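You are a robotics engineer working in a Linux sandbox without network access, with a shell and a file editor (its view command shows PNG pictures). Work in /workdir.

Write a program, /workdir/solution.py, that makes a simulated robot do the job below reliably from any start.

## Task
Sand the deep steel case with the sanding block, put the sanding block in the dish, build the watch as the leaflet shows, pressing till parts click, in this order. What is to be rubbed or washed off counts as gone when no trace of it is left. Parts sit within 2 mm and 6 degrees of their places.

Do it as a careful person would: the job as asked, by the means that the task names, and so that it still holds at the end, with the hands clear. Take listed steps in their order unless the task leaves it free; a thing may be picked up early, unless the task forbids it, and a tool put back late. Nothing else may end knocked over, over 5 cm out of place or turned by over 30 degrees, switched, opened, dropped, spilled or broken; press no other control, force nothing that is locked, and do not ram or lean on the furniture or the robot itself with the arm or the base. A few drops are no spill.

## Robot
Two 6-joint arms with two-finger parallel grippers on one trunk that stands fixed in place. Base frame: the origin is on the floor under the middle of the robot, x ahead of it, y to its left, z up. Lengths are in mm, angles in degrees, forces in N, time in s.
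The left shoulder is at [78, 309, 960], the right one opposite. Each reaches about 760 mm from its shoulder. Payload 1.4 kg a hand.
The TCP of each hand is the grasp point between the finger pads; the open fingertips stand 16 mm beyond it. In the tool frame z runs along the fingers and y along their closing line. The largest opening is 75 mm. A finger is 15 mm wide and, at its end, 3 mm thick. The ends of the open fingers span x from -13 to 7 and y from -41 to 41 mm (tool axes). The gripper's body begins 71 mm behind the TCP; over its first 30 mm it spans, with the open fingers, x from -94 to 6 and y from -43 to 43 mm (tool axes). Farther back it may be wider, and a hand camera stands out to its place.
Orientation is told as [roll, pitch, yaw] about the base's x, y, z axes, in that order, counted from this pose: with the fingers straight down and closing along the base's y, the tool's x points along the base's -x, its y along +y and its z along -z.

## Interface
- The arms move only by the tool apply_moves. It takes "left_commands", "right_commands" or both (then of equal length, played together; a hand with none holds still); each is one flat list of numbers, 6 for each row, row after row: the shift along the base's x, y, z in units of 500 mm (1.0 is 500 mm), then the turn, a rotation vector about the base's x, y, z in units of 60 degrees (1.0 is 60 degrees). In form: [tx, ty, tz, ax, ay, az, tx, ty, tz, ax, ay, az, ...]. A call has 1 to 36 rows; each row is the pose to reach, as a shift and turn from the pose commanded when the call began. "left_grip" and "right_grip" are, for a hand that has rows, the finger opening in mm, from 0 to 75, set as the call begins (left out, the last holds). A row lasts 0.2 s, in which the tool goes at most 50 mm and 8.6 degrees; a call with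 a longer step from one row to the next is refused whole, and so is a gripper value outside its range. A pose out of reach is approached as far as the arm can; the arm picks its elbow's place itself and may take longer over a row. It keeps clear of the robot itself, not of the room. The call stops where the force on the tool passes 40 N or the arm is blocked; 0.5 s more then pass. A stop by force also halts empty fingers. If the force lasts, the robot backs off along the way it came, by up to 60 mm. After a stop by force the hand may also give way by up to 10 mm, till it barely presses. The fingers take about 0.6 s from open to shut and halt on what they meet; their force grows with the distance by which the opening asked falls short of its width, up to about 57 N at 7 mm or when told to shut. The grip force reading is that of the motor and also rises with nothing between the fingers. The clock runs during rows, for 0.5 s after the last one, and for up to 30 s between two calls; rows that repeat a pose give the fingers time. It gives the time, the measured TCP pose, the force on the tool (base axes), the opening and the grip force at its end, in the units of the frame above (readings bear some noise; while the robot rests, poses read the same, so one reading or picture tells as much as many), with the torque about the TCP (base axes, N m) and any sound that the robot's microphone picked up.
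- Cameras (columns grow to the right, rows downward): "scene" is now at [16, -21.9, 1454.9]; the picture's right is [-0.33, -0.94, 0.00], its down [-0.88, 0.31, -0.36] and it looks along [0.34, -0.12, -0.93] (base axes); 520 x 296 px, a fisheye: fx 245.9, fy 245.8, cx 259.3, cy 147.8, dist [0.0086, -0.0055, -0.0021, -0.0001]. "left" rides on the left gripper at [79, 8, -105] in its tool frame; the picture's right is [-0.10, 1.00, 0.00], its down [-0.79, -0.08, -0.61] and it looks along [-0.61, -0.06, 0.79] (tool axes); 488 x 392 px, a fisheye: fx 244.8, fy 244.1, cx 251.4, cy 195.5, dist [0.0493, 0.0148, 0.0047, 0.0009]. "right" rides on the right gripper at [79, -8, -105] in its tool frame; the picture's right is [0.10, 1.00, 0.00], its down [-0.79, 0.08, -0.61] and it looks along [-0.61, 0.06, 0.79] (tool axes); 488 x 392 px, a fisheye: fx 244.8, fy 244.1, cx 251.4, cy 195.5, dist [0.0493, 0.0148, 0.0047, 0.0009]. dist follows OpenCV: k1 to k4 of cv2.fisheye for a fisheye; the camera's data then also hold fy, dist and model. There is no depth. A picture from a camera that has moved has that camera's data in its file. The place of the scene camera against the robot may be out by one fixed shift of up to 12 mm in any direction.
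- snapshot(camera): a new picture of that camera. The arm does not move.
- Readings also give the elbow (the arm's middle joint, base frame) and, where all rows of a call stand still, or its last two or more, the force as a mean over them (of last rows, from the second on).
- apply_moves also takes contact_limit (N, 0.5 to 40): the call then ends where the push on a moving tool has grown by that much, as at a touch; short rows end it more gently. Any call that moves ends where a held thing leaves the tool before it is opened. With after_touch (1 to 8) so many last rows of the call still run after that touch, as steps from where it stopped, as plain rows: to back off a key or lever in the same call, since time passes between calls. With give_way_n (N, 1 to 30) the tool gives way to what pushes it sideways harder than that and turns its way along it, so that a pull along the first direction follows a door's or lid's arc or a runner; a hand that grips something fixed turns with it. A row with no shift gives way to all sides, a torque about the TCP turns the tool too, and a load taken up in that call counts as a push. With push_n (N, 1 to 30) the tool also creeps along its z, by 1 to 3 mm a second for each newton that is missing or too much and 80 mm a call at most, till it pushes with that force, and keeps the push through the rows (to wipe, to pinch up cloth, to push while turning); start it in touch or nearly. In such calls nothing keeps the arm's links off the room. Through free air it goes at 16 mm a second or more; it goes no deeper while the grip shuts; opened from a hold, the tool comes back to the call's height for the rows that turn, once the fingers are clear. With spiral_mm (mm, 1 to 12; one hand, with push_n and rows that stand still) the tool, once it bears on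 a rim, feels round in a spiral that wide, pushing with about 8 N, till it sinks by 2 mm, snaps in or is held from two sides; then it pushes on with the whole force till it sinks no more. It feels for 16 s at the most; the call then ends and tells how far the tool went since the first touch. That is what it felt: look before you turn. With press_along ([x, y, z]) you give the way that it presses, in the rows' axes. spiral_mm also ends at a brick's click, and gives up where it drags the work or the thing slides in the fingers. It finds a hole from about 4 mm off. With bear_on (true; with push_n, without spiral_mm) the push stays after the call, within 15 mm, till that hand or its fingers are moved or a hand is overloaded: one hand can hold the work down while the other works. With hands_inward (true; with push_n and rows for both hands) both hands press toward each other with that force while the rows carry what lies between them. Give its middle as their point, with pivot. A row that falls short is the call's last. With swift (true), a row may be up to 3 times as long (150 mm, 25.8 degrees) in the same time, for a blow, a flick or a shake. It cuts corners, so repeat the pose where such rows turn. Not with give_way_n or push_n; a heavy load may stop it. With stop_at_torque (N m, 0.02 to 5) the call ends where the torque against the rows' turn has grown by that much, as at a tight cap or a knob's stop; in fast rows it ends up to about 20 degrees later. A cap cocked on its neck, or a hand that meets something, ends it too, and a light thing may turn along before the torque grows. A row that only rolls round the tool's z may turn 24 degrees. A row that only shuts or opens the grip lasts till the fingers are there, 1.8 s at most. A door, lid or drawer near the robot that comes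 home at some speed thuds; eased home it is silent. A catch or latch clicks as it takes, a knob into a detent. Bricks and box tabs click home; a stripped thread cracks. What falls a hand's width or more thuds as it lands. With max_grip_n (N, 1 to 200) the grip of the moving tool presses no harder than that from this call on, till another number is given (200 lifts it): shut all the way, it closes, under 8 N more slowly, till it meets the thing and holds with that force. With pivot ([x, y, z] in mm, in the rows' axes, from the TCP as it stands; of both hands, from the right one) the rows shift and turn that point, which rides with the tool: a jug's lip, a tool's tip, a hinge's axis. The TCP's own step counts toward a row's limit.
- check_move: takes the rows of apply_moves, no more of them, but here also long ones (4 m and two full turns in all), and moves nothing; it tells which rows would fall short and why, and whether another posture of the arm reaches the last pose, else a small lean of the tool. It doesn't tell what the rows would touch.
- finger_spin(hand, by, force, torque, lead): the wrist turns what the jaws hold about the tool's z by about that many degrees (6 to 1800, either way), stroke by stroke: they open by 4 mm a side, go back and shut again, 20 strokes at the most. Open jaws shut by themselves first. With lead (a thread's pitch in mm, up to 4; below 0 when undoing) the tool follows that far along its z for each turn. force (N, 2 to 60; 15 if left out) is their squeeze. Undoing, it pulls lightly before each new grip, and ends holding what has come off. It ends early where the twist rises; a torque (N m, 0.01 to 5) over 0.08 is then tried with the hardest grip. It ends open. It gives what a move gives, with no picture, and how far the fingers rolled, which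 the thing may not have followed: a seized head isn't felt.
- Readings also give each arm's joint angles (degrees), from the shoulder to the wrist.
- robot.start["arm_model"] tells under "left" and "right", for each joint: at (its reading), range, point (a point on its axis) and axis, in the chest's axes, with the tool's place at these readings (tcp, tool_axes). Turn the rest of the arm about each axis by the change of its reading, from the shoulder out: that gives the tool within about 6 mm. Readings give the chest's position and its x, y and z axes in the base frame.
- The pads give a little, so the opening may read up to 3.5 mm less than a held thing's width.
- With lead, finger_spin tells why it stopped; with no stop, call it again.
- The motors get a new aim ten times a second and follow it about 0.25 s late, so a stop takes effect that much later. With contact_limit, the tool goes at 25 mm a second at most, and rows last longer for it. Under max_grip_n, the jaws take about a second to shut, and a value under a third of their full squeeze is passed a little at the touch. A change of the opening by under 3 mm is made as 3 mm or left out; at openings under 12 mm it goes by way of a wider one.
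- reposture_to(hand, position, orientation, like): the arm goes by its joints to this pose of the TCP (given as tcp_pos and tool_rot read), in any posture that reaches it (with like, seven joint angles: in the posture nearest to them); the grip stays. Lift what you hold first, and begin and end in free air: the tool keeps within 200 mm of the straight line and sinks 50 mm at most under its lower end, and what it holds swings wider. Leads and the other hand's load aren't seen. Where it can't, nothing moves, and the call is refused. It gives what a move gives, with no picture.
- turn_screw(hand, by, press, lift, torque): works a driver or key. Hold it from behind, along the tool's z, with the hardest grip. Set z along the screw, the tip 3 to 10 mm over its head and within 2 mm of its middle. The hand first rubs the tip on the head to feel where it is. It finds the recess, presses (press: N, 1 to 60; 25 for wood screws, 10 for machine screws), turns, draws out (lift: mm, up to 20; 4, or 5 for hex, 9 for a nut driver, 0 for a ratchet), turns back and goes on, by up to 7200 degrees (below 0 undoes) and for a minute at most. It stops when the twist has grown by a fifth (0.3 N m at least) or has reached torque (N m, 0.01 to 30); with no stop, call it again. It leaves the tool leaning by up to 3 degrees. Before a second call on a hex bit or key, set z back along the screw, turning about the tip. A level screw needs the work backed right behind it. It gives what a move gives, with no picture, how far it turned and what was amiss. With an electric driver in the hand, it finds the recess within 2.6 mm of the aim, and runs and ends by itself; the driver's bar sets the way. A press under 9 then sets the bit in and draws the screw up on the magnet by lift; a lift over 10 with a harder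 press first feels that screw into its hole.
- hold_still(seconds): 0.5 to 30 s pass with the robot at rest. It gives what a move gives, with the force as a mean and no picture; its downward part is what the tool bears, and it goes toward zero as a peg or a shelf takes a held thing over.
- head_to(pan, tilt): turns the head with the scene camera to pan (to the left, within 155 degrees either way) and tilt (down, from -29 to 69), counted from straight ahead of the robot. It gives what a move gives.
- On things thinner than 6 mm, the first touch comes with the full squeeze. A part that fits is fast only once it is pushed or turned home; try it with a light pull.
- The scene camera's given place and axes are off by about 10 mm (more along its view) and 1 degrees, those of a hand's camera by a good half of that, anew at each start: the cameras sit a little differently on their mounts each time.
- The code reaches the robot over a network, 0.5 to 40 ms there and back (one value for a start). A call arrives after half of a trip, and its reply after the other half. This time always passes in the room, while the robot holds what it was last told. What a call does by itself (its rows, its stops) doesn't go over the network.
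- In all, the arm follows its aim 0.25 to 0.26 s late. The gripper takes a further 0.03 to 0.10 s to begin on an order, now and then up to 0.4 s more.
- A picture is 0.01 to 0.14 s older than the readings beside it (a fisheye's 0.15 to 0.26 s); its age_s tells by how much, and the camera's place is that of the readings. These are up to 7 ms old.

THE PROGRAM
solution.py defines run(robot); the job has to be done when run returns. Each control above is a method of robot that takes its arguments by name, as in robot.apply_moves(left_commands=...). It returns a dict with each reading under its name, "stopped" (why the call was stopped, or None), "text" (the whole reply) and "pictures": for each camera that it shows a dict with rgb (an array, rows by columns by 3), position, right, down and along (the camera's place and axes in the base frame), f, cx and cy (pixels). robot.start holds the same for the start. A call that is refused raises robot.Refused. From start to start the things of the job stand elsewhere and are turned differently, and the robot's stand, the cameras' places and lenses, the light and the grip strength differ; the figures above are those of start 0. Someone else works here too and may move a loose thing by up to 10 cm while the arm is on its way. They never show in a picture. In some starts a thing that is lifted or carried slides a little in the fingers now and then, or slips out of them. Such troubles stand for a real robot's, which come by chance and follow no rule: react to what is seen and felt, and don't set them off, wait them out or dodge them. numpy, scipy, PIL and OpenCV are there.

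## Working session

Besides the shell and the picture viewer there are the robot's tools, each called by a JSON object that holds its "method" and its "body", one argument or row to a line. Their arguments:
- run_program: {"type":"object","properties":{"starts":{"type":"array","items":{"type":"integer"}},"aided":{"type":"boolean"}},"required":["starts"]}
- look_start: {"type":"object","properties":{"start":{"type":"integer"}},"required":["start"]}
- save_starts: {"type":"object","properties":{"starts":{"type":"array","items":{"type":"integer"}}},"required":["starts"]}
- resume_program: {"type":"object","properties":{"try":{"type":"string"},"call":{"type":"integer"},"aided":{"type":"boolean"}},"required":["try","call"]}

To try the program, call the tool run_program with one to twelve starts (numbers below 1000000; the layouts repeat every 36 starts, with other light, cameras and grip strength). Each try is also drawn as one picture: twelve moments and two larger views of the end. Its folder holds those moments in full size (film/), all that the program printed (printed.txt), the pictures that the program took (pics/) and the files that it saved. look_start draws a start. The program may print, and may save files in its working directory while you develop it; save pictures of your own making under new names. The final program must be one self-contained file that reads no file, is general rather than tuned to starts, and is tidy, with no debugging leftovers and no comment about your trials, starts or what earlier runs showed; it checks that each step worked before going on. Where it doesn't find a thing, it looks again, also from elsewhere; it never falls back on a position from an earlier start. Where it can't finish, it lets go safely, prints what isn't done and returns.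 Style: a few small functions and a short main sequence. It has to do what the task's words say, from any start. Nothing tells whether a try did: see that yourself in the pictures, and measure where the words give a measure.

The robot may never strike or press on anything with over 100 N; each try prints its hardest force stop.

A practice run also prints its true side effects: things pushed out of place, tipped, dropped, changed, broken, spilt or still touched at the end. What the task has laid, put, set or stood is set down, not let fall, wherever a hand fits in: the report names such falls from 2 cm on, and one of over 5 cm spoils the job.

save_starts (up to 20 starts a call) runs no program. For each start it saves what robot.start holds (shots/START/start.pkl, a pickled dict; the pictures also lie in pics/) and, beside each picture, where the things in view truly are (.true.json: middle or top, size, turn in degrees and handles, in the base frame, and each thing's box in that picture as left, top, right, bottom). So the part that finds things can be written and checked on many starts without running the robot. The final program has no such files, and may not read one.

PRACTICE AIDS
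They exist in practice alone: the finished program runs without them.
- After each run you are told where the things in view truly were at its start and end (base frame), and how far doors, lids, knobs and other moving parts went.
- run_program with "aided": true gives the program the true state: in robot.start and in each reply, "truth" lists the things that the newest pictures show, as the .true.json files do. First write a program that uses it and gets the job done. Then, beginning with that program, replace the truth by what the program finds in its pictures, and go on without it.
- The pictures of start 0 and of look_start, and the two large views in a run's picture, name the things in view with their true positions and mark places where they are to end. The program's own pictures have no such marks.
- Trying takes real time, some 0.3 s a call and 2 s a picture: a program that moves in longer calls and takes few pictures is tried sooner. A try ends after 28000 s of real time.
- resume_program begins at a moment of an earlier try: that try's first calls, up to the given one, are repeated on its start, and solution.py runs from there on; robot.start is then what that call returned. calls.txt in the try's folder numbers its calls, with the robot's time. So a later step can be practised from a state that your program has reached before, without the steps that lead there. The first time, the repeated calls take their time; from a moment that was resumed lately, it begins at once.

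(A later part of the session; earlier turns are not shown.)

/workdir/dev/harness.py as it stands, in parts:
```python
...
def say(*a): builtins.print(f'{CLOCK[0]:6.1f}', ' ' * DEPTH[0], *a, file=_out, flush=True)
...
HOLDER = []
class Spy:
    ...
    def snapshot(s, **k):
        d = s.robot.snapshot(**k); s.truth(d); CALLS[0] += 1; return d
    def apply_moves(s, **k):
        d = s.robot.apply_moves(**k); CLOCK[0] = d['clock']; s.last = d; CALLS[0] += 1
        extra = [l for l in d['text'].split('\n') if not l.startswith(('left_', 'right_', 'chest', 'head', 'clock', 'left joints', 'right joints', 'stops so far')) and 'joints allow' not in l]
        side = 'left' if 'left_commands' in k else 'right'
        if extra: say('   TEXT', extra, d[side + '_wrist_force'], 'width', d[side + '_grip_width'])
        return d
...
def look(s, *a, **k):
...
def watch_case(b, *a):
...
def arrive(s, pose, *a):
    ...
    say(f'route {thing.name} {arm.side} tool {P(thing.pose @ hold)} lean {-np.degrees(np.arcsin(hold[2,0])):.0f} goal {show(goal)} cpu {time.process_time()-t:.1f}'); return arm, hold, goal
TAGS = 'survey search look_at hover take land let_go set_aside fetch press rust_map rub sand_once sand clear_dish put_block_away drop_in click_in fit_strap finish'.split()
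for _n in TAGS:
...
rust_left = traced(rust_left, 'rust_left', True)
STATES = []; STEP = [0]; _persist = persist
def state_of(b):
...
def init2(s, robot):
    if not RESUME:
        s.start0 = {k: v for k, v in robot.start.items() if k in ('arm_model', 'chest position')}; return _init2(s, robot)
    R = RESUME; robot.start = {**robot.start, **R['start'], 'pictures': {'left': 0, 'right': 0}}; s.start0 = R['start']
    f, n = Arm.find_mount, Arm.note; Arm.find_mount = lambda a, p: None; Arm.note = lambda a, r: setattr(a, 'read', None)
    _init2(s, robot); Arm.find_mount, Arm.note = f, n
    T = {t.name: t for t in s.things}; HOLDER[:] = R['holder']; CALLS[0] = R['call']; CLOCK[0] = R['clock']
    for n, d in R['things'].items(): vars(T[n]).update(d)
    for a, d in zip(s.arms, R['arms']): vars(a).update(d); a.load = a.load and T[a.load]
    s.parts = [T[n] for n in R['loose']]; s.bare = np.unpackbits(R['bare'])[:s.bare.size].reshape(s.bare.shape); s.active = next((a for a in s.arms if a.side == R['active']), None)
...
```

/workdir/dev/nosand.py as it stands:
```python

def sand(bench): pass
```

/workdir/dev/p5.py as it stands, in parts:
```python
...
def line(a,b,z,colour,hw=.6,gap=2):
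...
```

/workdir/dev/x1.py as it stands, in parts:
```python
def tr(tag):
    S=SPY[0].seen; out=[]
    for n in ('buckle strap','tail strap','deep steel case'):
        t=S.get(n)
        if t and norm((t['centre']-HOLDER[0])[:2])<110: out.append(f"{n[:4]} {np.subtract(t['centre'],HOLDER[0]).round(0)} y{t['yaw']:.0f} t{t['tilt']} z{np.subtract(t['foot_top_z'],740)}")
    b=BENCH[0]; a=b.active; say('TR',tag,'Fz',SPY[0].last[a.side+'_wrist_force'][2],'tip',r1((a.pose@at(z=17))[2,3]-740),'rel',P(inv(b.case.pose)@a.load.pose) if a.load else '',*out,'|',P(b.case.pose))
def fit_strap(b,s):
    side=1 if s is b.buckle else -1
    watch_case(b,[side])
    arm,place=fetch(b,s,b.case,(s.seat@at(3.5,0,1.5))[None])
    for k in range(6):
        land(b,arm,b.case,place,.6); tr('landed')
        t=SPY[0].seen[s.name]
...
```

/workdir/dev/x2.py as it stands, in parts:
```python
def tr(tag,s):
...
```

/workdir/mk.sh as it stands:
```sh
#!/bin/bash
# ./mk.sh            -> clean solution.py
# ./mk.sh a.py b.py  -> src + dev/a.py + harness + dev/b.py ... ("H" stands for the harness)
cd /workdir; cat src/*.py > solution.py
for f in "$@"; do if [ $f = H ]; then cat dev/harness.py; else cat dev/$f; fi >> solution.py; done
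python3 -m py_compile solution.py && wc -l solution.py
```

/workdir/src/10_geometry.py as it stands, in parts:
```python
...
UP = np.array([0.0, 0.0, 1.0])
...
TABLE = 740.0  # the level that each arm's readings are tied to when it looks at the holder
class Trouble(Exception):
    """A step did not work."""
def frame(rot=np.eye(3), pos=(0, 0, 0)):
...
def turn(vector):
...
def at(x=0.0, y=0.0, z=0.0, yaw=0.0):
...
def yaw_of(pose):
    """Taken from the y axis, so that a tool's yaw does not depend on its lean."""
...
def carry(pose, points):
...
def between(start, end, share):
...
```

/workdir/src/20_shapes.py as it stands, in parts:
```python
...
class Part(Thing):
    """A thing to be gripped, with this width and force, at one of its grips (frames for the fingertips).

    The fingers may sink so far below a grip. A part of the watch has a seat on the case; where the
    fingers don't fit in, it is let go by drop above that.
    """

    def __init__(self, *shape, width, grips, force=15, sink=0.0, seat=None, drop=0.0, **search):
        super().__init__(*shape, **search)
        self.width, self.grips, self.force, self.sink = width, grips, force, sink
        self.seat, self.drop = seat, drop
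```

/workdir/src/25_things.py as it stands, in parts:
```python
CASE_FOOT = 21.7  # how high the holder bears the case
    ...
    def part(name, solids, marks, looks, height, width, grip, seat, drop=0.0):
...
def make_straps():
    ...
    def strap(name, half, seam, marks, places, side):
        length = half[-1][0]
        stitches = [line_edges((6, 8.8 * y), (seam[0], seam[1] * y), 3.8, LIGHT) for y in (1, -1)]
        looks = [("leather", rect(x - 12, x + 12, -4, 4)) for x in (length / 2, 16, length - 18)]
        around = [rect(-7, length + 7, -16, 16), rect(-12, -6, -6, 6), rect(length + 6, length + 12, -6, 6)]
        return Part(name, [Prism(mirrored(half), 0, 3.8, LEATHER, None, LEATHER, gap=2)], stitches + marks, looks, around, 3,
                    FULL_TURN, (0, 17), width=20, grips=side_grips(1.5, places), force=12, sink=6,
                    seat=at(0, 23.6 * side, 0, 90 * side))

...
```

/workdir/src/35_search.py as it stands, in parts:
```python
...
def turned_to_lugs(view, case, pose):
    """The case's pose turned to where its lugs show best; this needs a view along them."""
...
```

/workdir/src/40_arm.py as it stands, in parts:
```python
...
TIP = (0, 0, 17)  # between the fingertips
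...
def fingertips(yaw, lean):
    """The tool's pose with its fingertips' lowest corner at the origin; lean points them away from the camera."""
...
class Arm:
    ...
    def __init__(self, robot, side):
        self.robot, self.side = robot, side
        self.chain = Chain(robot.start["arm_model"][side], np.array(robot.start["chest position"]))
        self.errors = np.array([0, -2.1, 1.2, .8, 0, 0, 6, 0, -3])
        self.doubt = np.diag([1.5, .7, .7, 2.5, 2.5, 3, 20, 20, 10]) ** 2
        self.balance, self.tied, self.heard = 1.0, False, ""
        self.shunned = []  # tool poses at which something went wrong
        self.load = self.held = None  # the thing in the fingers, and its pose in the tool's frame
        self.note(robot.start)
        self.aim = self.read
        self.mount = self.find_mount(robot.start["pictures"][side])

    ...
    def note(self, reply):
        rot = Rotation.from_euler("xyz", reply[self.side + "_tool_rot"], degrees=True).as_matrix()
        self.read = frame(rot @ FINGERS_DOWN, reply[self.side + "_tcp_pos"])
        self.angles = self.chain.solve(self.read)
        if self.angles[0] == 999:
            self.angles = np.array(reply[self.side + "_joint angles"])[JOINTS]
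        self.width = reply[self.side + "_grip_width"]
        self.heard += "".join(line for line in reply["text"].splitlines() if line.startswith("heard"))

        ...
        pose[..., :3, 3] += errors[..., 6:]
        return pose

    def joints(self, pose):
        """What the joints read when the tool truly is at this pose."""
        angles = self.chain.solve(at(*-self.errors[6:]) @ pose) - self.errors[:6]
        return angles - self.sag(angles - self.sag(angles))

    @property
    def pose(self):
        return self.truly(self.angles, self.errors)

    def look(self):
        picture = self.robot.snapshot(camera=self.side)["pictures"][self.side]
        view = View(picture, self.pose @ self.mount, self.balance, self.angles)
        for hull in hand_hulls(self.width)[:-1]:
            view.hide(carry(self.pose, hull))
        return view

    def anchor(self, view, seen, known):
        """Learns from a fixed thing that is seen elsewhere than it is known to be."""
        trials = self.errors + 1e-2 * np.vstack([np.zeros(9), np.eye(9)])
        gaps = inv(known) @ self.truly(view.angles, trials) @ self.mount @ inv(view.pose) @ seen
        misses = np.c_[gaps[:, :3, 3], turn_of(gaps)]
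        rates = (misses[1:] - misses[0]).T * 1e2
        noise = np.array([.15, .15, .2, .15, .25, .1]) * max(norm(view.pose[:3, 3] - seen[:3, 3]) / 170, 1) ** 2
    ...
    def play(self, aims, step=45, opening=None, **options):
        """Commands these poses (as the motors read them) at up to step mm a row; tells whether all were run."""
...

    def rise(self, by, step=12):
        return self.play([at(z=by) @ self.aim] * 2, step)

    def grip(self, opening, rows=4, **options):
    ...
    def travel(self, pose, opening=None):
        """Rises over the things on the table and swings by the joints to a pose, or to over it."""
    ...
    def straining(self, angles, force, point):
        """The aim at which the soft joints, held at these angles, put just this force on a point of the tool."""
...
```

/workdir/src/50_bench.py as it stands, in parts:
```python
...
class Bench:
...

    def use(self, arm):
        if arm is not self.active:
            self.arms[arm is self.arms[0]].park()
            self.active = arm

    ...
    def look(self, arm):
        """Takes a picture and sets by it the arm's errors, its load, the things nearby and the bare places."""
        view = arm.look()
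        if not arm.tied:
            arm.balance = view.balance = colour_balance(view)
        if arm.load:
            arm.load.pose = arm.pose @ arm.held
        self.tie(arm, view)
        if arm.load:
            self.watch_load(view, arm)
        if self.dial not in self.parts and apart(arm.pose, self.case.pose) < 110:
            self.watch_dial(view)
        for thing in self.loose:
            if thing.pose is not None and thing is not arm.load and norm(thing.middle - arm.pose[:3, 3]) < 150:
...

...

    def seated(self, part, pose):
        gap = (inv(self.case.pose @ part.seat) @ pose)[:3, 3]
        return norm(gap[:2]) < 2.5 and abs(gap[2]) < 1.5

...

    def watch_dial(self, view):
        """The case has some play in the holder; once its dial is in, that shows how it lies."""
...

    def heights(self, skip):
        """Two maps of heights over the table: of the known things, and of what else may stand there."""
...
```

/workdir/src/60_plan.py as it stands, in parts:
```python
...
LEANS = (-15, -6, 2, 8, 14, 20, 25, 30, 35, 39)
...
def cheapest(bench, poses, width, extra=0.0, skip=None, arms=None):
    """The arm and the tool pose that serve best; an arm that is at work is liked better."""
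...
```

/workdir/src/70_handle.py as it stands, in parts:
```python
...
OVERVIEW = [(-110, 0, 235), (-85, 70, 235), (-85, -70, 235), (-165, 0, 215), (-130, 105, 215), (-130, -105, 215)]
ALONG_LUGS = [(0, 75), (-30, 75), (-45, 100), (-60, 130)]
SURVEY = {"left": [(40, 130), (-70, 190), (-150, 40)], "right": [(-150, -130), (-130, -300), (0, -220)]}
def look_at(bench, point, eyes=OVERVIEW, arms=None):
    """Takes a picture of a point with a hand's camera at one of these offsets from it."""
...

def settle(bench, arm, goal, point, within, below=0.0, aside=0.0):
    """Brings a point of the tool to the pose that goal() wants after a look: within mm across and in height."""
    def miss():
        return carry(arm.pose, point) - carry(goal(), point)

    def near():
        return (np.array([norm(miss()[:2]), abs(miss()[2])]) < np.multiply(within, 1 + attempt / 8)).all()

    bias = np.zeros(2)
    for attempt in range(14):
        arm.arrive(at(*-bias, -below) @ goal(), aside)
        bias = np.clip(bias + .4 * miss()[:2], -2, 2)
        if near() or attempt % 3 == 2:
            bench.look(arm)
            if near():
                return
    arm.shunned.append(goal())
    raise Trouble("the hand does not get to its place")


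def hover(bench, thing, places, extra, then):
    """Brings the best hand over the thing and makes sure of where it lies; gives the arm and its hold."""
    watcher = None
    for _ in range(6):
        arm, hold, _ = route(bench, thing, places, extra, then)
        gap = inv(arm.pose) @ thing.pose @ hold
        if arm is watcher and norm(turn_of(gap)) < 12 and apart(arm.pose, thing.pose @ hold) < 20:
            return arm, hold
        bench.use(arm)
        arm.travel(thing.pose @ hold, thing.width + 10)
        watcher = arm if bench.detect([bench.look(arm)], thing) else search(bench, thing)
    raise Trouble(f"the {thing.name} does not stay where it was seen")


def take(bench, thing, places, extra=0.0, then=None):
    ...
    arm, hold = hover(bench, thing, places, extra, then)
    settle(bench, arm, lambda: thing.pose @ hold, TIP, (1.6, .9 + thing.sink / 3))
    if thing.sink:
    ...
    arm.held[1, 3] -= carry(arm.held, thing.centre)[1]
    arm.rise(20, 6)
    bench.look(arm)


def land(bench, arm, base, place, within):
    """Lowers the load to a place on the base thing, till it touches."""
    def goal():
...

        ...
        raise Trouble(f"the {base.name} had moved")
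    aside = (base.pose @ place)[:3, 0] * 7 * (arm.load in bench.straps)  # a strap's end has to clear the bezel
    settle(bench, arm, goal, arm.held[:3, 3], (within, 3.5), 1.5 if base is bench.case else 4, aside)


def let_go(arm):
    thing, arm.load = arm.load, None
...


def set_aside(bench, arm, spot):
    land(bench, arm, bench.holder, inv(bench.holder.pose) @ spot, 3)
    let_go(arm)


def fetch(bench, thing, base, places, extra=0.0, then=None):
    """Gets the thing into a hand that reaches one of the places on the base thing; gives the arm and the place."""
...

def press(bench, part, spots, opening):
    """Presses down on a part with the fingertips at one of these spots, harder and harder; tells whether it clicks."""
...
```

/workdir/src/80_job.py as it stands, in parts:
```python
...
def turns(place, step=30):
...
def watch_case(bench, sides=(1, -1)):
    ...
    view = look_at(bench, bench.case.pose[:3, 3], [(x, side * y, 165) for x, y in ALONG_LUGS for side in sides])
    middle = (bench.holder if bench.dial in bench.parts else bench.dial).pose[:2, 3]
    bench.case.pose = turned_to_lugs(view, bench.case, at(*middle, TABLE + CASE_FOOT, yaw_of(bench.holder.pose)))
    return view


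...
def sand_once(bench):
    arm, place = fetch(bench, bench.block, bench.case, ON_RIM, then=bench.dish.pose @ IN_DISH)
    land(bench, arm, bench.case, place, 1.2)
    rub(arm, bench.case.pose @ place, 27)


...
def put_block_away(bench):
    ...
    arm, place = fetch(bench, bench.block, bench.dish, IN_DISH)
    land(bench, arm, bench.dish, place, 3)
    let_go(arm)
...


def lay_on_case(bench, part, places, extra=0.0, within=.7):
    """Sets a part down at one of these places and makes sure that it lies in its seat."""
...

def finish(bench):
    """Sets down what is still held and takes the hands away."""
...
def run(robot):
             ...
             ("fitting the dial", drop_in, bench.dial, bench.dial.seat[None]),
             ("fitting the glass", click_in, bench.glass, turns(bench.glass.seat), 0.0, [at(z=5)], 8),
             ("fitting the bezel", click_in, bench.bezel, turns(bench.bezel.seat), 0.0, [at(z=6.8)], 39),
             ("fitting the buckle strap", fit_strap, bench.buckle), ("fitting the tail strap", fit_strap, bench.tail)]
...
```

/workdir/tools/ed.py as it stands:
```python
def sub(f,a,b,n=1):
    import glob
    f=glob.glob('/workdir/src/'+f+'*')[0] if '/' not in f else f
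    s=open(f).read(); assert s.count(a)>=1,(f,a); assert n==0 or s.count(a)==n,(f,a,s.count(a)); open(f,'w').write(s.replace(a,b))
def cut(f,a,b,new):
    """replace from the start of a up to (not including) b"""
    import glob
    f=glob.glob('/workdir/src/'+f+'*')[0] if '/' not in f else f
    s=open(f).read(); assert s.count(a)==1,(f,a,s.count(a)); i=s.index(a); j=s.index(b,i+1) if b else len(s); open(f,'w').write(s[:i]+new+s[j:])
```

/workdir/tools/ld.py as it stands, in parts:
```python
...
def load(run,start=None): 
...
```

```bash
cd /workdir; grep 'TR\|TEXT\|!\|Error\|STEP' runs/026_start15/log.txt | sed 's/  */ /g; s/\.0 / /g' | cut -c7-200
```

```text
 STEP 10 @178
 TR dy 0 pre (-0.1 0.2 -0 y0.2 t0.6) tip 23 lean 2 rel (1.4 -1 0 y0.3 t0.5) buck [-3 68 26] y-88 t2 z[24 29] deep [2 1 28] y-88 t0 z[22 33] | (-0.2 -0.7 21.7 y2.7 t0.0)
 TR dy 0 pre (-0.6 -0.2 0.2 y-0.2 t0.2) tip 23.4 lean 3 rel (1.3 0.2 0.3 y1.3 t0.2) buck [-6 67 26] y-85 t3 z[24 29] deep [2 1 28] y-86 t0 z[22 33] | (0.1 -1.7 21.7 y4.4 t0.0)
 TR dy 0.7 pre (0.4 0.7 1.9 y0 t0.5) tip 25.8 lean 3 rel (2.3 0.2 2.8 y-0.7 t0.5) buck [-9 68 27] y-83 t3 z[24 30] deep [2 1 28] y-82 t0 z[22 33] | (0.3 0.8 21.7 y7.5 t0.0)
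 TEXT ['left hand out of reach, approached as far as the arm can: row 1 (row 1: joint 6 at its end (1 is at the shoulder); short by 4 mm and 1 degrees)'] [-1.7, 0.6, 0.1] width 19.8
 TR dy -0.7 pre (4.5 -2.1 11 y-0.5 t2.0) tip 32.7 lean 1 rel (6.5 -2.9 11.1 y1.3 t1.9) buck [-8 73 35] y-82 t3 z[31 39] deep [2 1 28] y-82 t0 z[22 33] | (-1.1 -1.2 21.7 y6.9 t0.0)
 TEXT ['left hand out of reach, approached as far as the arm can: row 5 (row 5: joint 6 at its end (1 is at the shoulder); short by 7 mm and 1 degrees)'] [-4.0, 0.9, 1.5] width 19.8
 TEXT ['left hand out of reach, approached as far as the arm can: row 3 (row 3: joint 6 at its end (1 is at the shoulder); short by 4 mm and 1 degrees)'] [-1.7, 0.3, 0.4] width 19.8
 TR dy 1.4 pre (5.3 0.8 10 y-0.7 t2.2) tip 31.9 lean 1 rel (6.8 0.3 10.6 y-0.6 t2.4) buck [-12 72 34] y-82 t3 z[30 38] deep [2 1 28] y-82 t0 z[22 33] | (0.1 0.6 21.7 y9 t0.0)
 TR dy -1.4 pre (0.5 -2.8 4.7 y-0.2 t0.6) tip 27.1 lean 2 rel (2.4 -4.1 4.5 y-0.9 t0.5) buck [-5 68 29] y-83 t2 z[26 32] deep [2 1 28] y-83 t0 z[22 34] | (0.2 0.5 21.7 y8.1 t0.0)
 TEXT ['left hand out of reach, approached as far as the arm can: row 3 (row 3: joint 6 at its end (1 is at the shoulder); short by 7 mm and 1 degrees)'] [2.3, -2.0, -1.4] width 19.8
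 TEXT ['left hand out of reach, approached as far as the arm can: row 3 (row 3: joint 6 at its end (1 is at the shoulder); short by 4 mm and 1 degrees)'] [2.3, -0.6, -0.9] width 19.8
 TR dy 2.1 pre (4.4 2.5 15.6 y-0.7 t2.9) tip 37.3 lean 0 rel (6 1.3 16.4 y-0.7 t2.6) buck [-13 71 39] y-82 t4 z[35 44] deep [2 1 28] y-83 t0 z[22 34] | (0 0.6 21.7 y8.8 t0.0)
 TEXT ['left hand out of reach, approached as far as the arm can: row 6 (row 6: joint 6 at its end (1 is at the shoulder); short by 7 mm and 1 degrees)'] [-1.8, 0.6, -0.1] width 19.8
 TEXT ['left hand out of reach, approached as far as the arm can: row 3 (row 3: joint 6 at its end (1 is at the shoulder); short by 4 mm and 1 degrees)'] [-2.0, 1.2, 1.0] width 19.8
 TR dy -2.1 pre (5.4 -5.4 11.8 y-0.6 t2.2) tip 33.2 lean 1 rel (6.8 -3.7 11.9 y2 t2.1) buck [-6 73 35] y-82 t4 z[31 40] deep [2 1 28] y-83 t0 z[22 34] | (1.1 1 21.7 y6.3 t0.0)
 TEXT ['left hand out of reach, approached as far as the arm can: row 5 (row 5: joint 6 at its end (1 is at the shoulder); short by 7 mm and 1 degrees)'] [-1.3, 0.6, 0.9] width 19.8
 TEXT ['left hand out of reach, approached as far as the arm can: row 3 (row 3: joint 6 at its end (1 is at the shoulder); short by 4 mm and 1 degrees)'] [-0.5, 0.7, 2.0] width 19.8
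 TR dy 1 pre (5.1 0.4 9.4 y-0.6 t2.0) tip 31.2 lean 1 rel (6.4 -0.1 9.8 y0 t1.7) buck [-11 72 33] y-82 t3 z[29 37] deep [2 1 28] y-83 t0 z[22 34] | (0 0.7 21.7 y8.2 t0.0)
 TEXT ['left hand out of reach, approached as far as the arm can: row 1 (row 1: joint 6 at its end (1 is at the shoulder); short by 4 mm and 1 degrees)'] [-0.6, 1.1, 0.1] width 19.8
 TR dy -1 pre (5.1 -0.7 8.8 y-0.5 t2.0) tip 30.4 lean 1 rel (6.4 -1.2 8.8 y-0.2 t2.1) buck [-10 72 32] y-82 t4 z[28 36] deep [2 1 28] y-83 t0 z[22 34] | (0.2 0.5 21.7 y8.5 t0.0)
 TEXT ['left hand out of reach, approached as far as the arm can: row 3 (row 3: joint 6 at its end (1 is at the shoulder); short by 4 mm and 1 degrees)'] [-1.2, 2.0, 0.4] width 19.8
 TR dy 0 pre (2.4 -0.7 3.9 y-0.5 t0.7) tip 26.3 lean 3 rel (4.5 -1.5 3.6 y-0.9 t0.6) buck [-8 70 28] y-83 t3 z[25 31] deep [2 1 28] y-83 t0 z[22 33] | (0 0.8 21.7 y8.4 t0.0)
 TEXT ['left hand out of reach, approached as far as the arm can: row 1 (row 1: joint 6 at its end (1 is at the shoulder); short by 4 mm and 1 degrees)'] [-1.7, 1.0, 0.2] width 19.8
 TR dy 0 pre (3.1 -0.3 8.2 y-0.5 t1.9) tip 30 lean 1 rel (5.8 -1.4 8.2 y1 t1.4) buck [-9 72 32] y-82 t3 z[28 36] deep [2 1 28] y-82 t0 z[22 33] | (-0.3 0.6 21.7 y7.2 t0.0)
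EXT ['left hand out of reach, approached as far as the arm can: row 2 (row 2: joint 6 at its end (1 is at the shoulder); short by 4 mm and 1 degrees)'] [0.4, 0.5, -0.2] width 19.8
 TR let go tip 49.7 lean 2 rel (4.6 -2.9 7.5 y-1 t1.3) buck [-19 66 8] y-88 t0 z[6 11] deep [2 1 28] y-82 t0 z[22 33] | (-0.1 0.6 21.7 y9 t0.0)
 STEP 11 @261
 TR dy 0 pre (0 0.1 2 y-0.1 t0.3) tip 25.4 lean 8 rel (0.8 -0.4 2.9 y-0.3 t0.9) tail [10 -80 26] y-83 t1 z[24 29] deep [3 0 28] y-84 t1 z[22 35] | (0.2 0.3 21.7 y7.5 t0.0)
 TR dy 0 pre (-1.1 0.9 2.5 y-0.1 t0.2) tip 29.2 lean 7 rel (0.4 3.4 6.6 y-0.4 t0.6) tail [13 -80 31] y-83 t3 z[27 35] deep [2 -1 28] y-87 t0 z[22 34] | (0.2 0.3 21.7 y7.5 t0.0)
 TR dy 0.7 pre (0.6 1.8 5.6 y-0.2 t0.3) tip 30.1 lean 7 rel (2.9 3.5 7.7 y-0.6 t0.4) tail [13 -82 31] y-83 t3 z[27 36] deep [2 -1 28] y-87 t0 z[22 34] | (0.2 0.3 21.7 y7.5 t0.0)
 TR dy -0.7 pre (-0.4 0 3.5 y-0.2 t0.3) tip 29.3 lean 6 rel (0.3 2.5 7.3 y-0.5 t0.7) tail [12 -80 31] y-83 t3 z[27 36] deep [2 -1 28] y-87 t0 z[22 34] | (0.2 0.3 21.7 y7.5 t0.0)
R dy 1.4 pre (0.4 1.9 3.3 y-0 t0.4) tip 29.3 lean 6 rel (1.6 4.1 7.3 y-0.2 t1.0) tail [14 -81 32] y-83 t4 z[27 37] deep [2 -1 28] y-87 t0 z[22 34] | (0.2 0.3 21.7 y7.5 t0.0)
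 TR dy -1.4 pre (-0.3 -1.7 2.9 y0.2 t0.2) tip 25.7 lean 4 rel (-0.4 -1.7 2.9 y0.2 t0.8) tail [8 -80 27] y-82 t3 z[24 29] deep [2 1 29] y-87 t3 z[22 36] | (0.2 0.3 21.7 y7.5 t0.0)
 TR dy 2.1 pre (-0.4 2.9 2.6 y0.2 t0.2) tip 25.8 lean 3 rel (-0.3 3 2.7 y0.1 t0.2) tail [14 -81 31] y-82 t4 z[27 36] deep [2 0 28] y-90 t0 z[22 34] | (0.2 0.3 21.7 y7.5 t0.0)
R dy -2.1 pre (-1 -1.5 4.3 y-0.1 t0.4) tip 27.5 lean 3 rel (-1 -1.5 4.5 y-0.1 t0.4) tail [9 -82 31] y-83 t4 z[27 36] deep [2 0 28] y-90 t0 z[22 34] | (0.2 0.3 21.7 y7.5 t0.0)
 TR dy 1 pre (-1.4 0.8 3.7 y-0 t0.4) tip 26.3 lean 3 rel (-1.5 0.9 3.8 y-0 t0.5) tail [12 -81 31] y-83 t4 z[27 35] deep [2 0 28] y-90 t0 z[22 34] | (0.2 0.3 21.7 y7.5 t0.0)
 TR dy -1 pre (0.5 -0.7 3.3 y0.3 t0.3) tip 25.8 lean 3 rel (0.5 -0.7 3.4 y0.2 t0.5) tail [11 -83 31] y-82 t4 z[27 36] deep [2 0 28] y-90 t0 z[22 33] | (0.2 0.3 21.7 y7.5 t0.0)
R dy 0 pre (-0.3 0.9 3.5 y-0.1 t0.2) tip 25.8 lean 2 rel (-0.3 1 3.6 y-0.2 t0.4) tail [12 -82 32] y-83 t4 z[27 37] deep [2 0 28] y-90 t0 z[22 34] | (0.2 0.3 21.7 y7.5 t0.0)
 TR dy 0 pre (-0.5 -0.1 2.9 y-0.1 t0.2) tip 25.1 lean 2 rel (-0.6 -0.1 3 y-0.1 t0.3) tail [11 -81 32] y-83 t4 z[27 37] deep [2 0 28] y-90 t0 z[22 34] | (0.2 0.3 21.7 y7.5 t0.0)
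 TR let go tip 41 lean 1 rel (-0.1 0.2 3 y0.2 t0.2) tail [20 -79 20] y-75 t14 z[5 35] deep [2 0 28] y-90 t0 z[22 33] | (0.2 0.3 21.7 y7.5 t0.0)
```

```bash
cd /workdir; awk '/STEP 11/{f=1} f' runs/026_start15/log.txt | grep -v 'detect\|TEXT' | sed 's/  */ /g; s/\.0 / /g' | cut -c7-210 | head -48; python3 dev/pv.py 26 15 'tail strap' 3 90 3 36 37 38 39 40 41
```

```text
 STEP 11 @261
 > fit_strap tail strap @261
 look #31 left (25.5 15.9 76.5 y75.1 t7.7) holder 0.92 shift [0.9 -1.7 -2.2]
 case (0.2 0.3 21.7 y7.5 t0.0) T[2 1 22..33 y-82 t0] E[0.2 -0.5 -0.4 -0.5d]
 > take tail strap 0.00 None @263
 route tail strap right tool (-101.3 -235 37.6 y100.9 t7.6) lean 8 goal 0 cpu 0.1
 look #32 right (-101.9 -233.9 47.4 y100.7 t7.5) holder 0.92 shift [0 0 0]
 route tail strap right tool (-102.8 -222.9 32.1 y101.6 t7.3) lean 8 goal 0 cpu 0.1
 arrive [-0.6 -1 0.1] F [-1.3, -1.4, 0.6]
 look #33 right (-103.8 -221.8 16.4 y101.6 t7.0) holder 0.87 shift [0 0 0]
 arrive [0.4 1.2 -0.7] F [0.3, 0.7, 0.7]
 look #34 right (-101.7 -218.9 15.4 y101.9 t8.3) holder 0.93 shift [0 0 0]
 look #35 right (-104.3 -221 25.1 y101.4 t7.6) holder 0.95 shift [0 0 0] | load q 0.83 d [-0.1 -0.3 -0.5][-0.1 -0 0.7] at (-109.9 -196 22.8 y-77.7 t1.2) T[-99 -253 26..31 y-78 t1] E[1 1.6 -4 0.3d]
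 route tail strap right tool (-103.7 -223 40.9 y101.4 t7.6) lean 8 goal 0 cpu 0.0
 look #36 right (6.4 -50.8 50.5 y96.4 t8.5) holder 0.73 shift [-0.9 -2.4 0.8] | load q 0.80 d [0.2 0 0.1][-0.1 0.8 -0.1] at (3.2 -25.6 48.8 y-82.8 t1.5) T[10 -82 47..53 y-83 t1] E[0.1 0.1 -0.8 0.2d]
 arrive [0.1 -0 1.8] F [-1.4, -2.5, 0.3]
 look #37 right (6.2 -49.1 26.4 y96.5 t7.8) holder 0.72 shift [-0.4 -0.8 0.5] | load q 0.80 d [0.1 0 0.2][0.1 0.2 -0] at (3 -24 24.6 y-82.8 t0.9) T[10 -80 24..29 y-83 t1] E[-0.1 -0.3 -0.5 0.2d]
 TR dy 0 pre (0 0.1 2 y-0.1 t0.3) tip 25.4 lean 8 rel (0.8 -0.4 2.9 y-0.3 t0.9) tail [10 -80 26] y-83 t1 z[24 29] deep [3 0 28] y-84 t1 z[22 35] | (0.2 0.3 21.7 y7.5 t0.0)
 look #38 right (0.8 -54.3 32.1 y96.7 t7.4) holder 0.78 shift [-2.2 2 -4.1] | load q 0.82 d [-0.1 0 0.2][-0.1 0.2 -0.1] at (-2.5 -29.2 30.2 y-82.6 t2.1) T[5 -85 32..38 y-82 t1] E[-0.4 -0.4 -3.6 -0.6d]
 arrive [0.7 1.2 2.6] F [-3.2, -2.1, 1.8]
 look #39 right (9.9 -48.3 30.2 y96.5 t6.8) holder 0.72 shift [2.4 -1.3 3.8] | load q 0.78 d [-0.1 0 0.3][-0 0.2 -0] at (6.8 -23.1 28.3 y-82.9 t0.6) T[13 -80 27..35 y-83 t3] E[0.6 0.7 -1 0.1d]
 TR dy 0 pre (-1.1 0.9 2.5 y-0.1 t0.2) tip 29.2 lean 7 rel (0.4 3.4 6.6 y-0.4 t0.6) tail [13 -80 31] y-83 t3 z[27 35] deep [2 -1 28] y-87 t0 z[22 34] | (0.2 0.3 21.7 y7.5 t0.0)
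 look #40 right (6.8 -54.2 39.4 y96.7 t6.2) holder 0.73 shift [-1.3 0.9 -0.9] | load q 0.78 d [0.1 -0 0][-0 0.1 0] at (3.5 -29.1 37.4 y-82.6 t0.4) T[10 -85 36..45 y-82 t3] E[0.6 -0.3 -1.6 -0.6d]
 arrive [1.1 -0.5 5.6] F [-2.8, -2.6, 2.2]
 look #41 right (10.2 -50.8 31.1 y96.3 t6.6) holder 0.75 shift [1.7 -2.2 1.8] | load q 0.79 d [-0.1 0.1 0.2][-0 0.1 -0.1] at (7.1 -25.5 29.4 y-83.1 t0.4) T[13 -82 27..36 y-83 t3] E[0.8 0.2 -0 -0.1d]
 TR dy 0.7 pre (0.6 1.8 5.6 y-0.2 t0.3) tip 30.1 lean 7 rel (2.9 3.5 7.7 y-0.6 t0.4) tail [13 -82 31] y-83 t3 z[27 36] deep [2 -1 28] y-87 t0 z[22 34] | (0.2 0.3 21.7 y7.5 t0.0)
 look #42 right (4.3 -55.3 33.1 y96.8 t6.1) holder 0.81 shift [-2.4 1.9 -4.5] | load q 0.82 d [0.1 -0 0.2][-0.1 0.2 0] at (1 -30.1 31.5 y-82.6 t1.2) T[9 -86 32..42 y-82 t3] E[-0.9 -0.4 -3.7 -0.6d]
 arrive [0.6 0.4 3.3] F [-1.4, -2.3, 1.4]
 look #43 right (8.9 -48.4 30.3 y96.5 t6.6) holder 0.70 shift [2.3 -0.5 3.6] | load q 0.78 d [-0.1 0.1 0.1][0.1 0.1 -0.1] at (5.9 -23.1 29 y-83 t0.7) T[12 -80 27..36 y-83 t3] E[0.6 0.6 -0.7 0.0d]
 TR dy -0.7 pre (-0.4 0 3.5 y-0.2 t0.3) tip 29.3 lean 6 rel (0.3 2.5 7.3 y-0.5 t0.7) tail [12 -80 31] y-83 t3 z[27 36] deep [2 -1 28] y-87 t0 z[22 34] | (0.2 0.3 21.7 y7.5 t0.0)
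 look #44 right (4.2 -53.1 37.6 y96.7 t6.0) holder 0.84 shift [-2 0.8 -4] | load q 0.80 d [-0 0 0.3][-0.1 0.2 -0] at (1 -27.8 36.4 y-82.8 t0.7) T[8 -84 37..47 y-83 t3] E[0 -0 -4 0.2d]
rrive [0.5 -0.3 3.2] F [-2.5, -1.8, -0.1]
ook #45 right (10.7 -49.4 30.3 y96.8 t5.8) holder 0.72 shift [2.1 -0.9 4.1] | load q 0.76 d [0 0 0.1][0.1 0 -0] at (7.6 -24.2 29 y-82.7 t1.0) T[14 -81 27..37 y-83 t4] E[0.6 0.5 -1.1 0.3d]
R dy 1.4 pre (0.4 1.9 3.3 y-0 t0.4) tip 29.3 lean 6 rel (1.6 4.1 7.3 y-0.2 t1.0) tail [14 -81 32] y-83 t4 z[27 37] deep [2 -1 28] y-87 t0 z[22 34] | (0.2 0.3 21.7 y7.5 t0.0)
 look #46 right (7.9 -55.6 38.8 y96.9 t5.2) holder 0.61 shift [0 0 0] | load q 0.86 d [-0.1 -0.1 -0.1][-0.1 1.7 -0] at (4.6 -30.3 37.2 y-82.6 t1.1) T[10 -85 34..40 y-82 t3] E[1.6 -1.6 0.8 -0.6d]
 arrive [-0.3 0.3 2.8] F [-2.5, -2.1, 1.4]
 look #47 right (5 -48.3 26.7 y97.2 t4.2) holder 0.77 shift [0 0 0] | load q 0.83 d [-0 -0 0][0.1 0.6 0] at (1.6 -23 24.6 y-82.3 t0.8) T[8 -80 24..29 y-82 t3] E[1 0.8 -1.3 -0.3d]
 TR dy -1.4 pre (-0.3 -1.7 2.9 y0.2 t0.2) tip 25.7 lean 4 rel (-0.4 -1.7 2.9 y0.2 t0.8) tail [8 -80 27] y-82 t3 z[24 29] deep [2 1 29] y-87 t3 z[22 36] | (0.2 0.3 21.7 y7.5 t0.0)
 look #48 right (0.1 -51.7 34.7 y97.5 t3.9) holder 0.80 shift [-2 1.7 -3.7] | load q 0.85 d [-0.1 0 0.2][-0.2 0.4 -0.1] at (-3.4 -26.4 32.7 y-82.2 t1.4) T[4 -83 34..40 y-82 t2] E[0.1 0.4 -3.3 -0.2d]
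 arrive [0.8 0.5 2.7] F [-2.4, -2.4, 1.7]
 look #49 right (9.6 -47.7 26.8 y97.3 t3.0) holder 0.73 shift [0 0 0] | load q 0.77 d [0 0 0.1][-0 -0 -0] at (6.2 -22.4 24.4 y-82.4 t0.2) T[14 -81 27..36 y-82 t4] E[-0.5 2.4 -4.6 -0.4d]
 TR dy 2.1 pre (-0.4 2.9 2.6 y0.2 t0.2) tip 25.8 lean 3 rel (-0.3 3 2.7 y0.1 t0.2) tail [14 -81 31] y-82 t4 z[27 36] deep [2 0 28] y-90 t0 z[22 34] | (0.2 0.3 21.7 y7.5 t0.0)
 look #50 right (7.8 -53.4 39.3 y97.5 t2.3) holder 0.73 shift [0.2 0.4 1.5] | load q 0.84 d [-0 0 0][-0 0.3 -0] at (4.3 -28.1 36.7 y-82.1 t0.6) T[11 -85 36..46 y-82 t3] E[0.8 0.7 -2 -0.1d]
rrive [0.4 1.1 4.4] F [5.4, 3.5, 0.4]
ook #51 right (5 -47.6 28.5 y97.1 t2.8) holder 0.76 shift [0 0 0] | load q 0.85 d [0 0 0.2][0 0.1 0] at (1.7 -22.3 26.2 y-82.6 t0.4) T[9 -82 27..36 y-83 t4] E[-0.2 3.5 -2.9 0.4d]
R dy -2.1 pre (-1 -1.5 4.3 y-0.1 t0.4) tip 27.5 lean 3 rel (-1 -1.5 4.5 y-0.1 t0.4) tail [9 -82 31] y-83 t4 z[27 36] deep [2 0 28] y-90 t0 z[22 34] | (0.2 0.3 21.7 y7.5 t0.0)
 look #52 right (2.7 -54.7 38.4 y97.1 t2.2) holder 0.76 shift [-0.6 0 -1.5] | load q 0.85 d [-0.1 -0 0.2][-0.2 0.2 0] at (-0.7 -29.3 36.1 y-82.6 t0.8) T[6 -86 37..47 y-83 t3] E[0.4 0.5 -3.8 0.4d]
 arrive [-0.4 1.4 3.5] F [6.7, 5.1, 0.5]
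```

View /workdir/v/a.png

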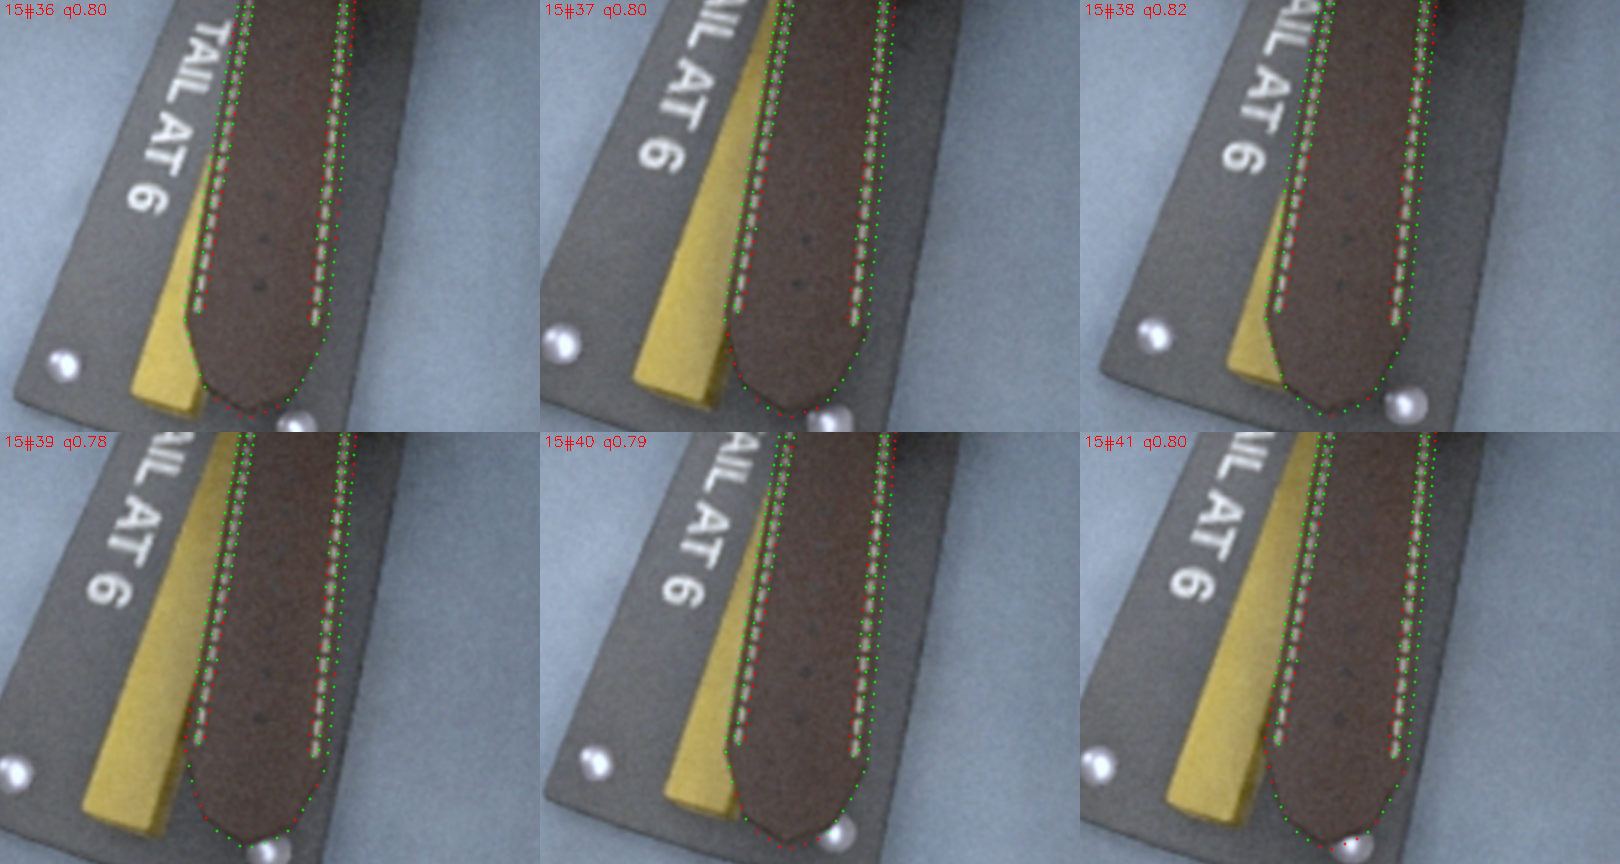

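```bash
cd /workdir
python3 - <<'E'
exec(open('tools/ed.py').read())
sub('40','''    def look(self):
        picture''','''    def look(self):
        self.note(self.robot.hold_still(seconds=.6))  # a picture is older than the readings
        picture''')
sub('40','self.balance, self.tied, self.heard = 1.0, False, ""','self.balance, self.tied, self.clicks = 1.0, False, 0')
sub('40','''self.heard += "".join(line for line in reply["text"].splitlines() if line.startswith("heard"))''',
 '''self.clicks += sum(line.count("snap") for line in reply["text"].splitlines() if line.startswith("heard"))''')
sub('40','''    def rise(self, by, step=12):
        return self.play([at(z=by) @ self.aim] * 2, step)''','''    def rise(self, by, step=12, aside=0.0):
        return self.play([at(*by * UP + aside) @ self.aim] * 2, step)''')
cut('50','        if self.dial not in self.parts and apart','        for thing in self.loose:','')
cut('50','    def watch_dial','    def heights','')
sub('50','''    def use(self, arm):''','''    @property
    def clicks(self):
        return sum(arm.clicks for arm in self.arms)

    def fitted(self, part):
        self.parts.remove(part)
        for arm in self.arms:
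            arm.clicks = 0

    def use(self, arm):''')
sub('50','''    def seated(self, part, pose):
        gap = (inv(self.case.pose @ part.seat) @ pose)[:3, 3]
        return norm(gap[:2]) < 2.5 and abs(gap[2]) < 1.5''','''    def seated(self, part, pose):
        gap = (inv(self.case.pose @ part.seat) @ pose)[:3, 3]
        return norm(gap[:2]) < 3 and abs(gap[2]) < 2''')
sub('25','''    fingers don't fit in, it is let go by drop above that.
    """

    def __init__(self, *shape, width, grips, force=15, sink=0.0, seat=None, drop=0.0, **search):
        super().__init__(*shape, **search)
        self.width, self.grips, self.force, self.sink = width, grips, force, sink
        self.seat, self.drop = seat, drop
''','''    fingers don't fit in, it is let go by drop above that, and it comes in from so far aside.
    """

    def __init__(self, *shape, width, grips, force=15, sink=0.0, seat=None, drop=0.0, aside=0.0, **search):
        super().__init__(*shape, **search)
        self.width, self.grips, self.force, self.sink = width, grips, force, sink
        self.seat, self.drop, self.aside = seat, drop, aside
''')
sub('25','seat=at(0, 23.6 * side, 0, 90 * side))','seat=at(0, 24 * side, 0, 90 * side), drop=5.5, aside=7)')
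sub('25','force=12, sink=6','force=9, sink=6')
cut('70','def settle','def hover','''def settle(bench, arm, goal, point, within, below=0.0, aside=0.0):
    """Brings a point of the tool to the pose that goal() wants after a look, within so far along the holder's axes."""
    def miss():
        return carry(arm.pose, point) - carry(goal(), point)

    def near():
        return norm(miss() @ bench.holder.pose[:3, :3] / within) < 1 + attempt / 8

    bias = np.zeros(2)
    for attempt in range(14):
        arm.arrive(at(*-bias, -below) @ goal(), aside)
        bias = np.clip(bias + .4 * miss()[:2], -2, 2)
        if near() or attempt % 3 == 2:
            bench.look(arm)
            if near():
                return
    arm.shunned.append(goal())
    raise Trouble("the hand does not get to its place")


def reach_for(bench, poses, opening, within, below=0.0, extra=0.0, skip=None):
    """Brings an empty hand to the best of these poses; gives the arm."""
    arm, index = cheapest(bench, poses, opening, extra, skip)
    bench.use(arm)
    arm.travel(poses[index], opening)
    bench.look(arm)
    settle(bench, arm, lambda: poses[index], TIP, within, below)
    return arm


''')
sub('70','(1.6, .9 + thing.sink / 3))','(1.8, 1.8, 1.1 + thing.sink / 3))')
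sub('70','    arm.rise(20, 6)\n','    arm.rise(20, 6, thing.aside * thing.pose[:3, 0])\n')
cut('70','    aside = (base.pose @ place)','def let_go','''    below = 0 if arm.load.drop and base is bench.case else 1.5 if base is bench.case else 4
    settle(bench, arm, goal, arm.held[:3, 3], within, below, arm.load.aside * (base.pose @ place)[:3, 0])


''')
sub('70','inv(bench.holder.pose) @ spot, 3)','inv(bench.holder.pose) @ spot, 3.5)')
s=open('src/70_handle.py').read(); s=s[:s.index('def press(')]+'''def press(bench, part, pads, opening):
    """Presses a part into its seat, harder and harder, with the fingertips at one of these frames on the seat."""
    seat = bench.case.pose @ part.seat
    poses = np.array([seat @ pad @ fingertips(0, lean) for pad in pads for lean in LEANS])
    arm = reach_for(bench, poses, opening, (1.4, 1.4, 4.5), 1.0, skip=part)
    touch, point = arm.aim, carry(inv(arm.pose), seat[:3, 3])
    for force, step in ((5, 8), (11, 8), (17, 8), (23, 20), (31, 45), (39, 45)):
        free = arm.play([arm.straining(arm.angles, -force * UP, point)] * 2, step)
        if bench.clicks or not free:
            break
    if free:
        arm.play([touch], 10)
    arm.rise(25)
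'''; open('src/70_handle.py','w').write(s)
sub('80','''    middle = (bench.holder if bench.dial in bench.parts else bench.dial).pose[:2, 3]
    bench.case.pose = turned_to_lugs(view, bench.case, at(*middle, TABLE + CASE_FOOT, yaw_of(bench.holder.pose)))
''','''    bench.case.pose = turned_to_lugs(view, bench.case, bench.holder.pose @ at(z=CASE_FOOT))
''')
sub('80','bench.case, place, 1.2)','bench.case, place, (1.3, 1.3, 4))')
sub('80','bench.dish, place, 3)','bench.dish, place, 3.5)')
cut('80','def lay_on_case','def finish','''def lay_on_case(bench, part, places, within, extra=0.0):
    """Sets a part down at one of these places and makes sure, from elsewhere too, that it lies in its seat."""
    arm, place = fetch(bench, part, bench.case, at(z=part.drop) @ places, extra)
    land(bench, arm, bench.case, place, within)
    let_go(arm)
    for eye in (None, *CLOSE_UP):
        view = look_at(bench, part.middle, [eye]) if eye else bench.look(arm)
        if part in view.things and bench.seated(part, part.pose):
            return
    raise Trouble(f"the {part.name} is not in its seat")


def drop_in(bench, part, places):
    """The ring and the dial lie loose on the floor of the case."""
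    lay_on_case(bench, part, places, (.9, .9, 2.5))
    bench.fitted(part)


def click_in(bench, part, pad_sets, opening):
    for pads in pad_sets:
        if not bench.clicks:
            press(bench, part, pads, opening)
    if not bench.clicks:
        raise Trouble(f"the {part.name} did not click")
    bench.fitted(part)


def fit_cover(bench, part, height, opening):
    lay_on_case(bench, part, turns(part.seat), (.8, .8, 4))
    click_in(bench, part, [turns(at(z=height), 15)] * 2, opening)


def straighten(bench, side):
    """Turns the case by its bezel till the lugs at this end point along the bar that is to bear the strap."""
    for _ in range(4):
        watch_case(bench, [side])
        askew = yaw_of(inv(bench.holder.pose) @ bench.case.pose)
        if abs(askew) < 2.2 or any(arm.load for arm in bench.arms):
            return
        bezel = bench.case.pose @ bench.bezel.seat
        poses = np.array([bezel @ grip @ fingertips(0, lean) for grip in bench.bezel.grips for lean in LEANS])
        arm = reach_for(bench, at(z=-1.5) @ poses, bench.bezel.width + 9, (1.4, 1.4, 2), skip=bench.bezel)
        arm.grip(0, 8, max_grip_n=8)
        twist = inv(arm.pose) @ bezel @ at(0, 0, -2, -askew) @ inv(bezel) @ arm.pose
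        arm.play([arm.aim @ between(np.eye(4), twist, share) for share in (.25, .5, .75, 1, 1)])
        arm.grip(bench.bezel.width + 9, 5)
        arm.rise(25)


def strap_pads(rise):
    """One fingertip goes on the strap; the other, higher by rise, goes on the glass and keeps the case from tipping."""
    slope = frame(turn([0, np.degrees(np.arcsin(rise / 40.6)), 0]))
    return [at(9, 0, 5.3, swing) @ slope @ at(-20.3, yaw=yaw) for swing in range(-12, 13, 6) for yaw in (90, -90)]


def fit_strap(bench, strap):
    straighten(bench, np.sign(strap.seat[1, 3]))
    rolls = np.array([0, 7, -7, 14, -14])
    lay_on_case(bench, strap, strap.seat @ np.array([frame(turn([roll, 0, 0])) for roll in rolls]), (.45, 1, 2.5), abs(rolls) / 2)
    click_in(bench, strap, [strap_pads(11), strap_pads(12.5)], 38)


''')
sub('80','click_in, bench.glass, turns(bench.glass.seat), 0.0, [at(z=5)], 8)','fit_cover, bench.glass, 5, 8)')
sub('80','click_in, bench.bezel, turns(bench.bezel.seat), 0.0, [at(z=6.8)], 39)','fit_cover, bench.bezel, 6.8, 39)')
sub('70','ALONG_LUGS =','CLOSE_UP = [(-45, 35, 165), (-45, -35, 165)]\nALONG_LUGS =')
# harness
sub('dev/harness.py','''    def apply_moves(s, **k):''','''    def hold_still(s, **k):
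        d = s.robot.hold_still(**k); CLOCK[0] = d['clock']; CALLS[0] += 1
        if 'heard' in d['text']: say('   TEXT', [l for l in d['text'].split('\\n') if 'heard' in l])
        return d
    def apply_moves(s, **k):''')
sub('dev/harness.py',"click_in fit_strap finish","click_in fit_cover straighten fit_strap finish")
sub('dev/harness.py',"vars(a).update(d); a.load","vars(a).update({'clicks': 0, **d}); a.load")
sub('dev/harness.py',"STATES = []; STEP","""def tr(tag):
    S = SPY[0].seen; out = []
    for n in ('deep steel case', 'dial movement', 'domed watch glass', 'fluted bezel', 'buckle strap', 'tail strap'):
        t = S.get(n)
        if t and HOLDER and norm((t['centre'] - HOLDER[0])[:2]) < (100 if 'strap' in n else 30):
            c = np.subtract(t['centre'], HOLDER[0]); z = np.subtract(t['foot_top_z'], 740)
            out.append(f"{n.split()[0 if 'strap' in n or 'dial' in n else -1]} {c[0]:.0f},{c[1]:.0f} y{t['yaw']:.0f} t{t['tilt']:.0f} z{z[0]:.0f}..{z[1]:.0f}")
    say('TR', tag, ' | '.join(out))
_press = press
def press(b, part, *a):
    tr('before'); _press(b, part, *a); b.active.look(); tr(f'after clicks {b.clicks}')
STATES = []; STEP""")
E
./mk.sh nosand.py H && ./rs 21 15 10 11
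```

```text
1531 solution.py
try 021_start15 call 178Traceback (most recent call last):
  File "<stdin>", line 29, in <module>
  File "<string>", line 4, in sub
AssertionError: ('/workdir/src/25_things.py', '    fingers don\'t fit in, it is let go by drop above that.\n    """\n\n    def __init__(self, *shape, width, grips, force=15, sink=0.0, seat=None, drop=0.0, **search):\n        super().__init__(*shape, **search)\n        self.width, self.grips, self.force, self.sink = width, grips, force, sink\n        self.seat, self.drop = seat, drop\n')
```

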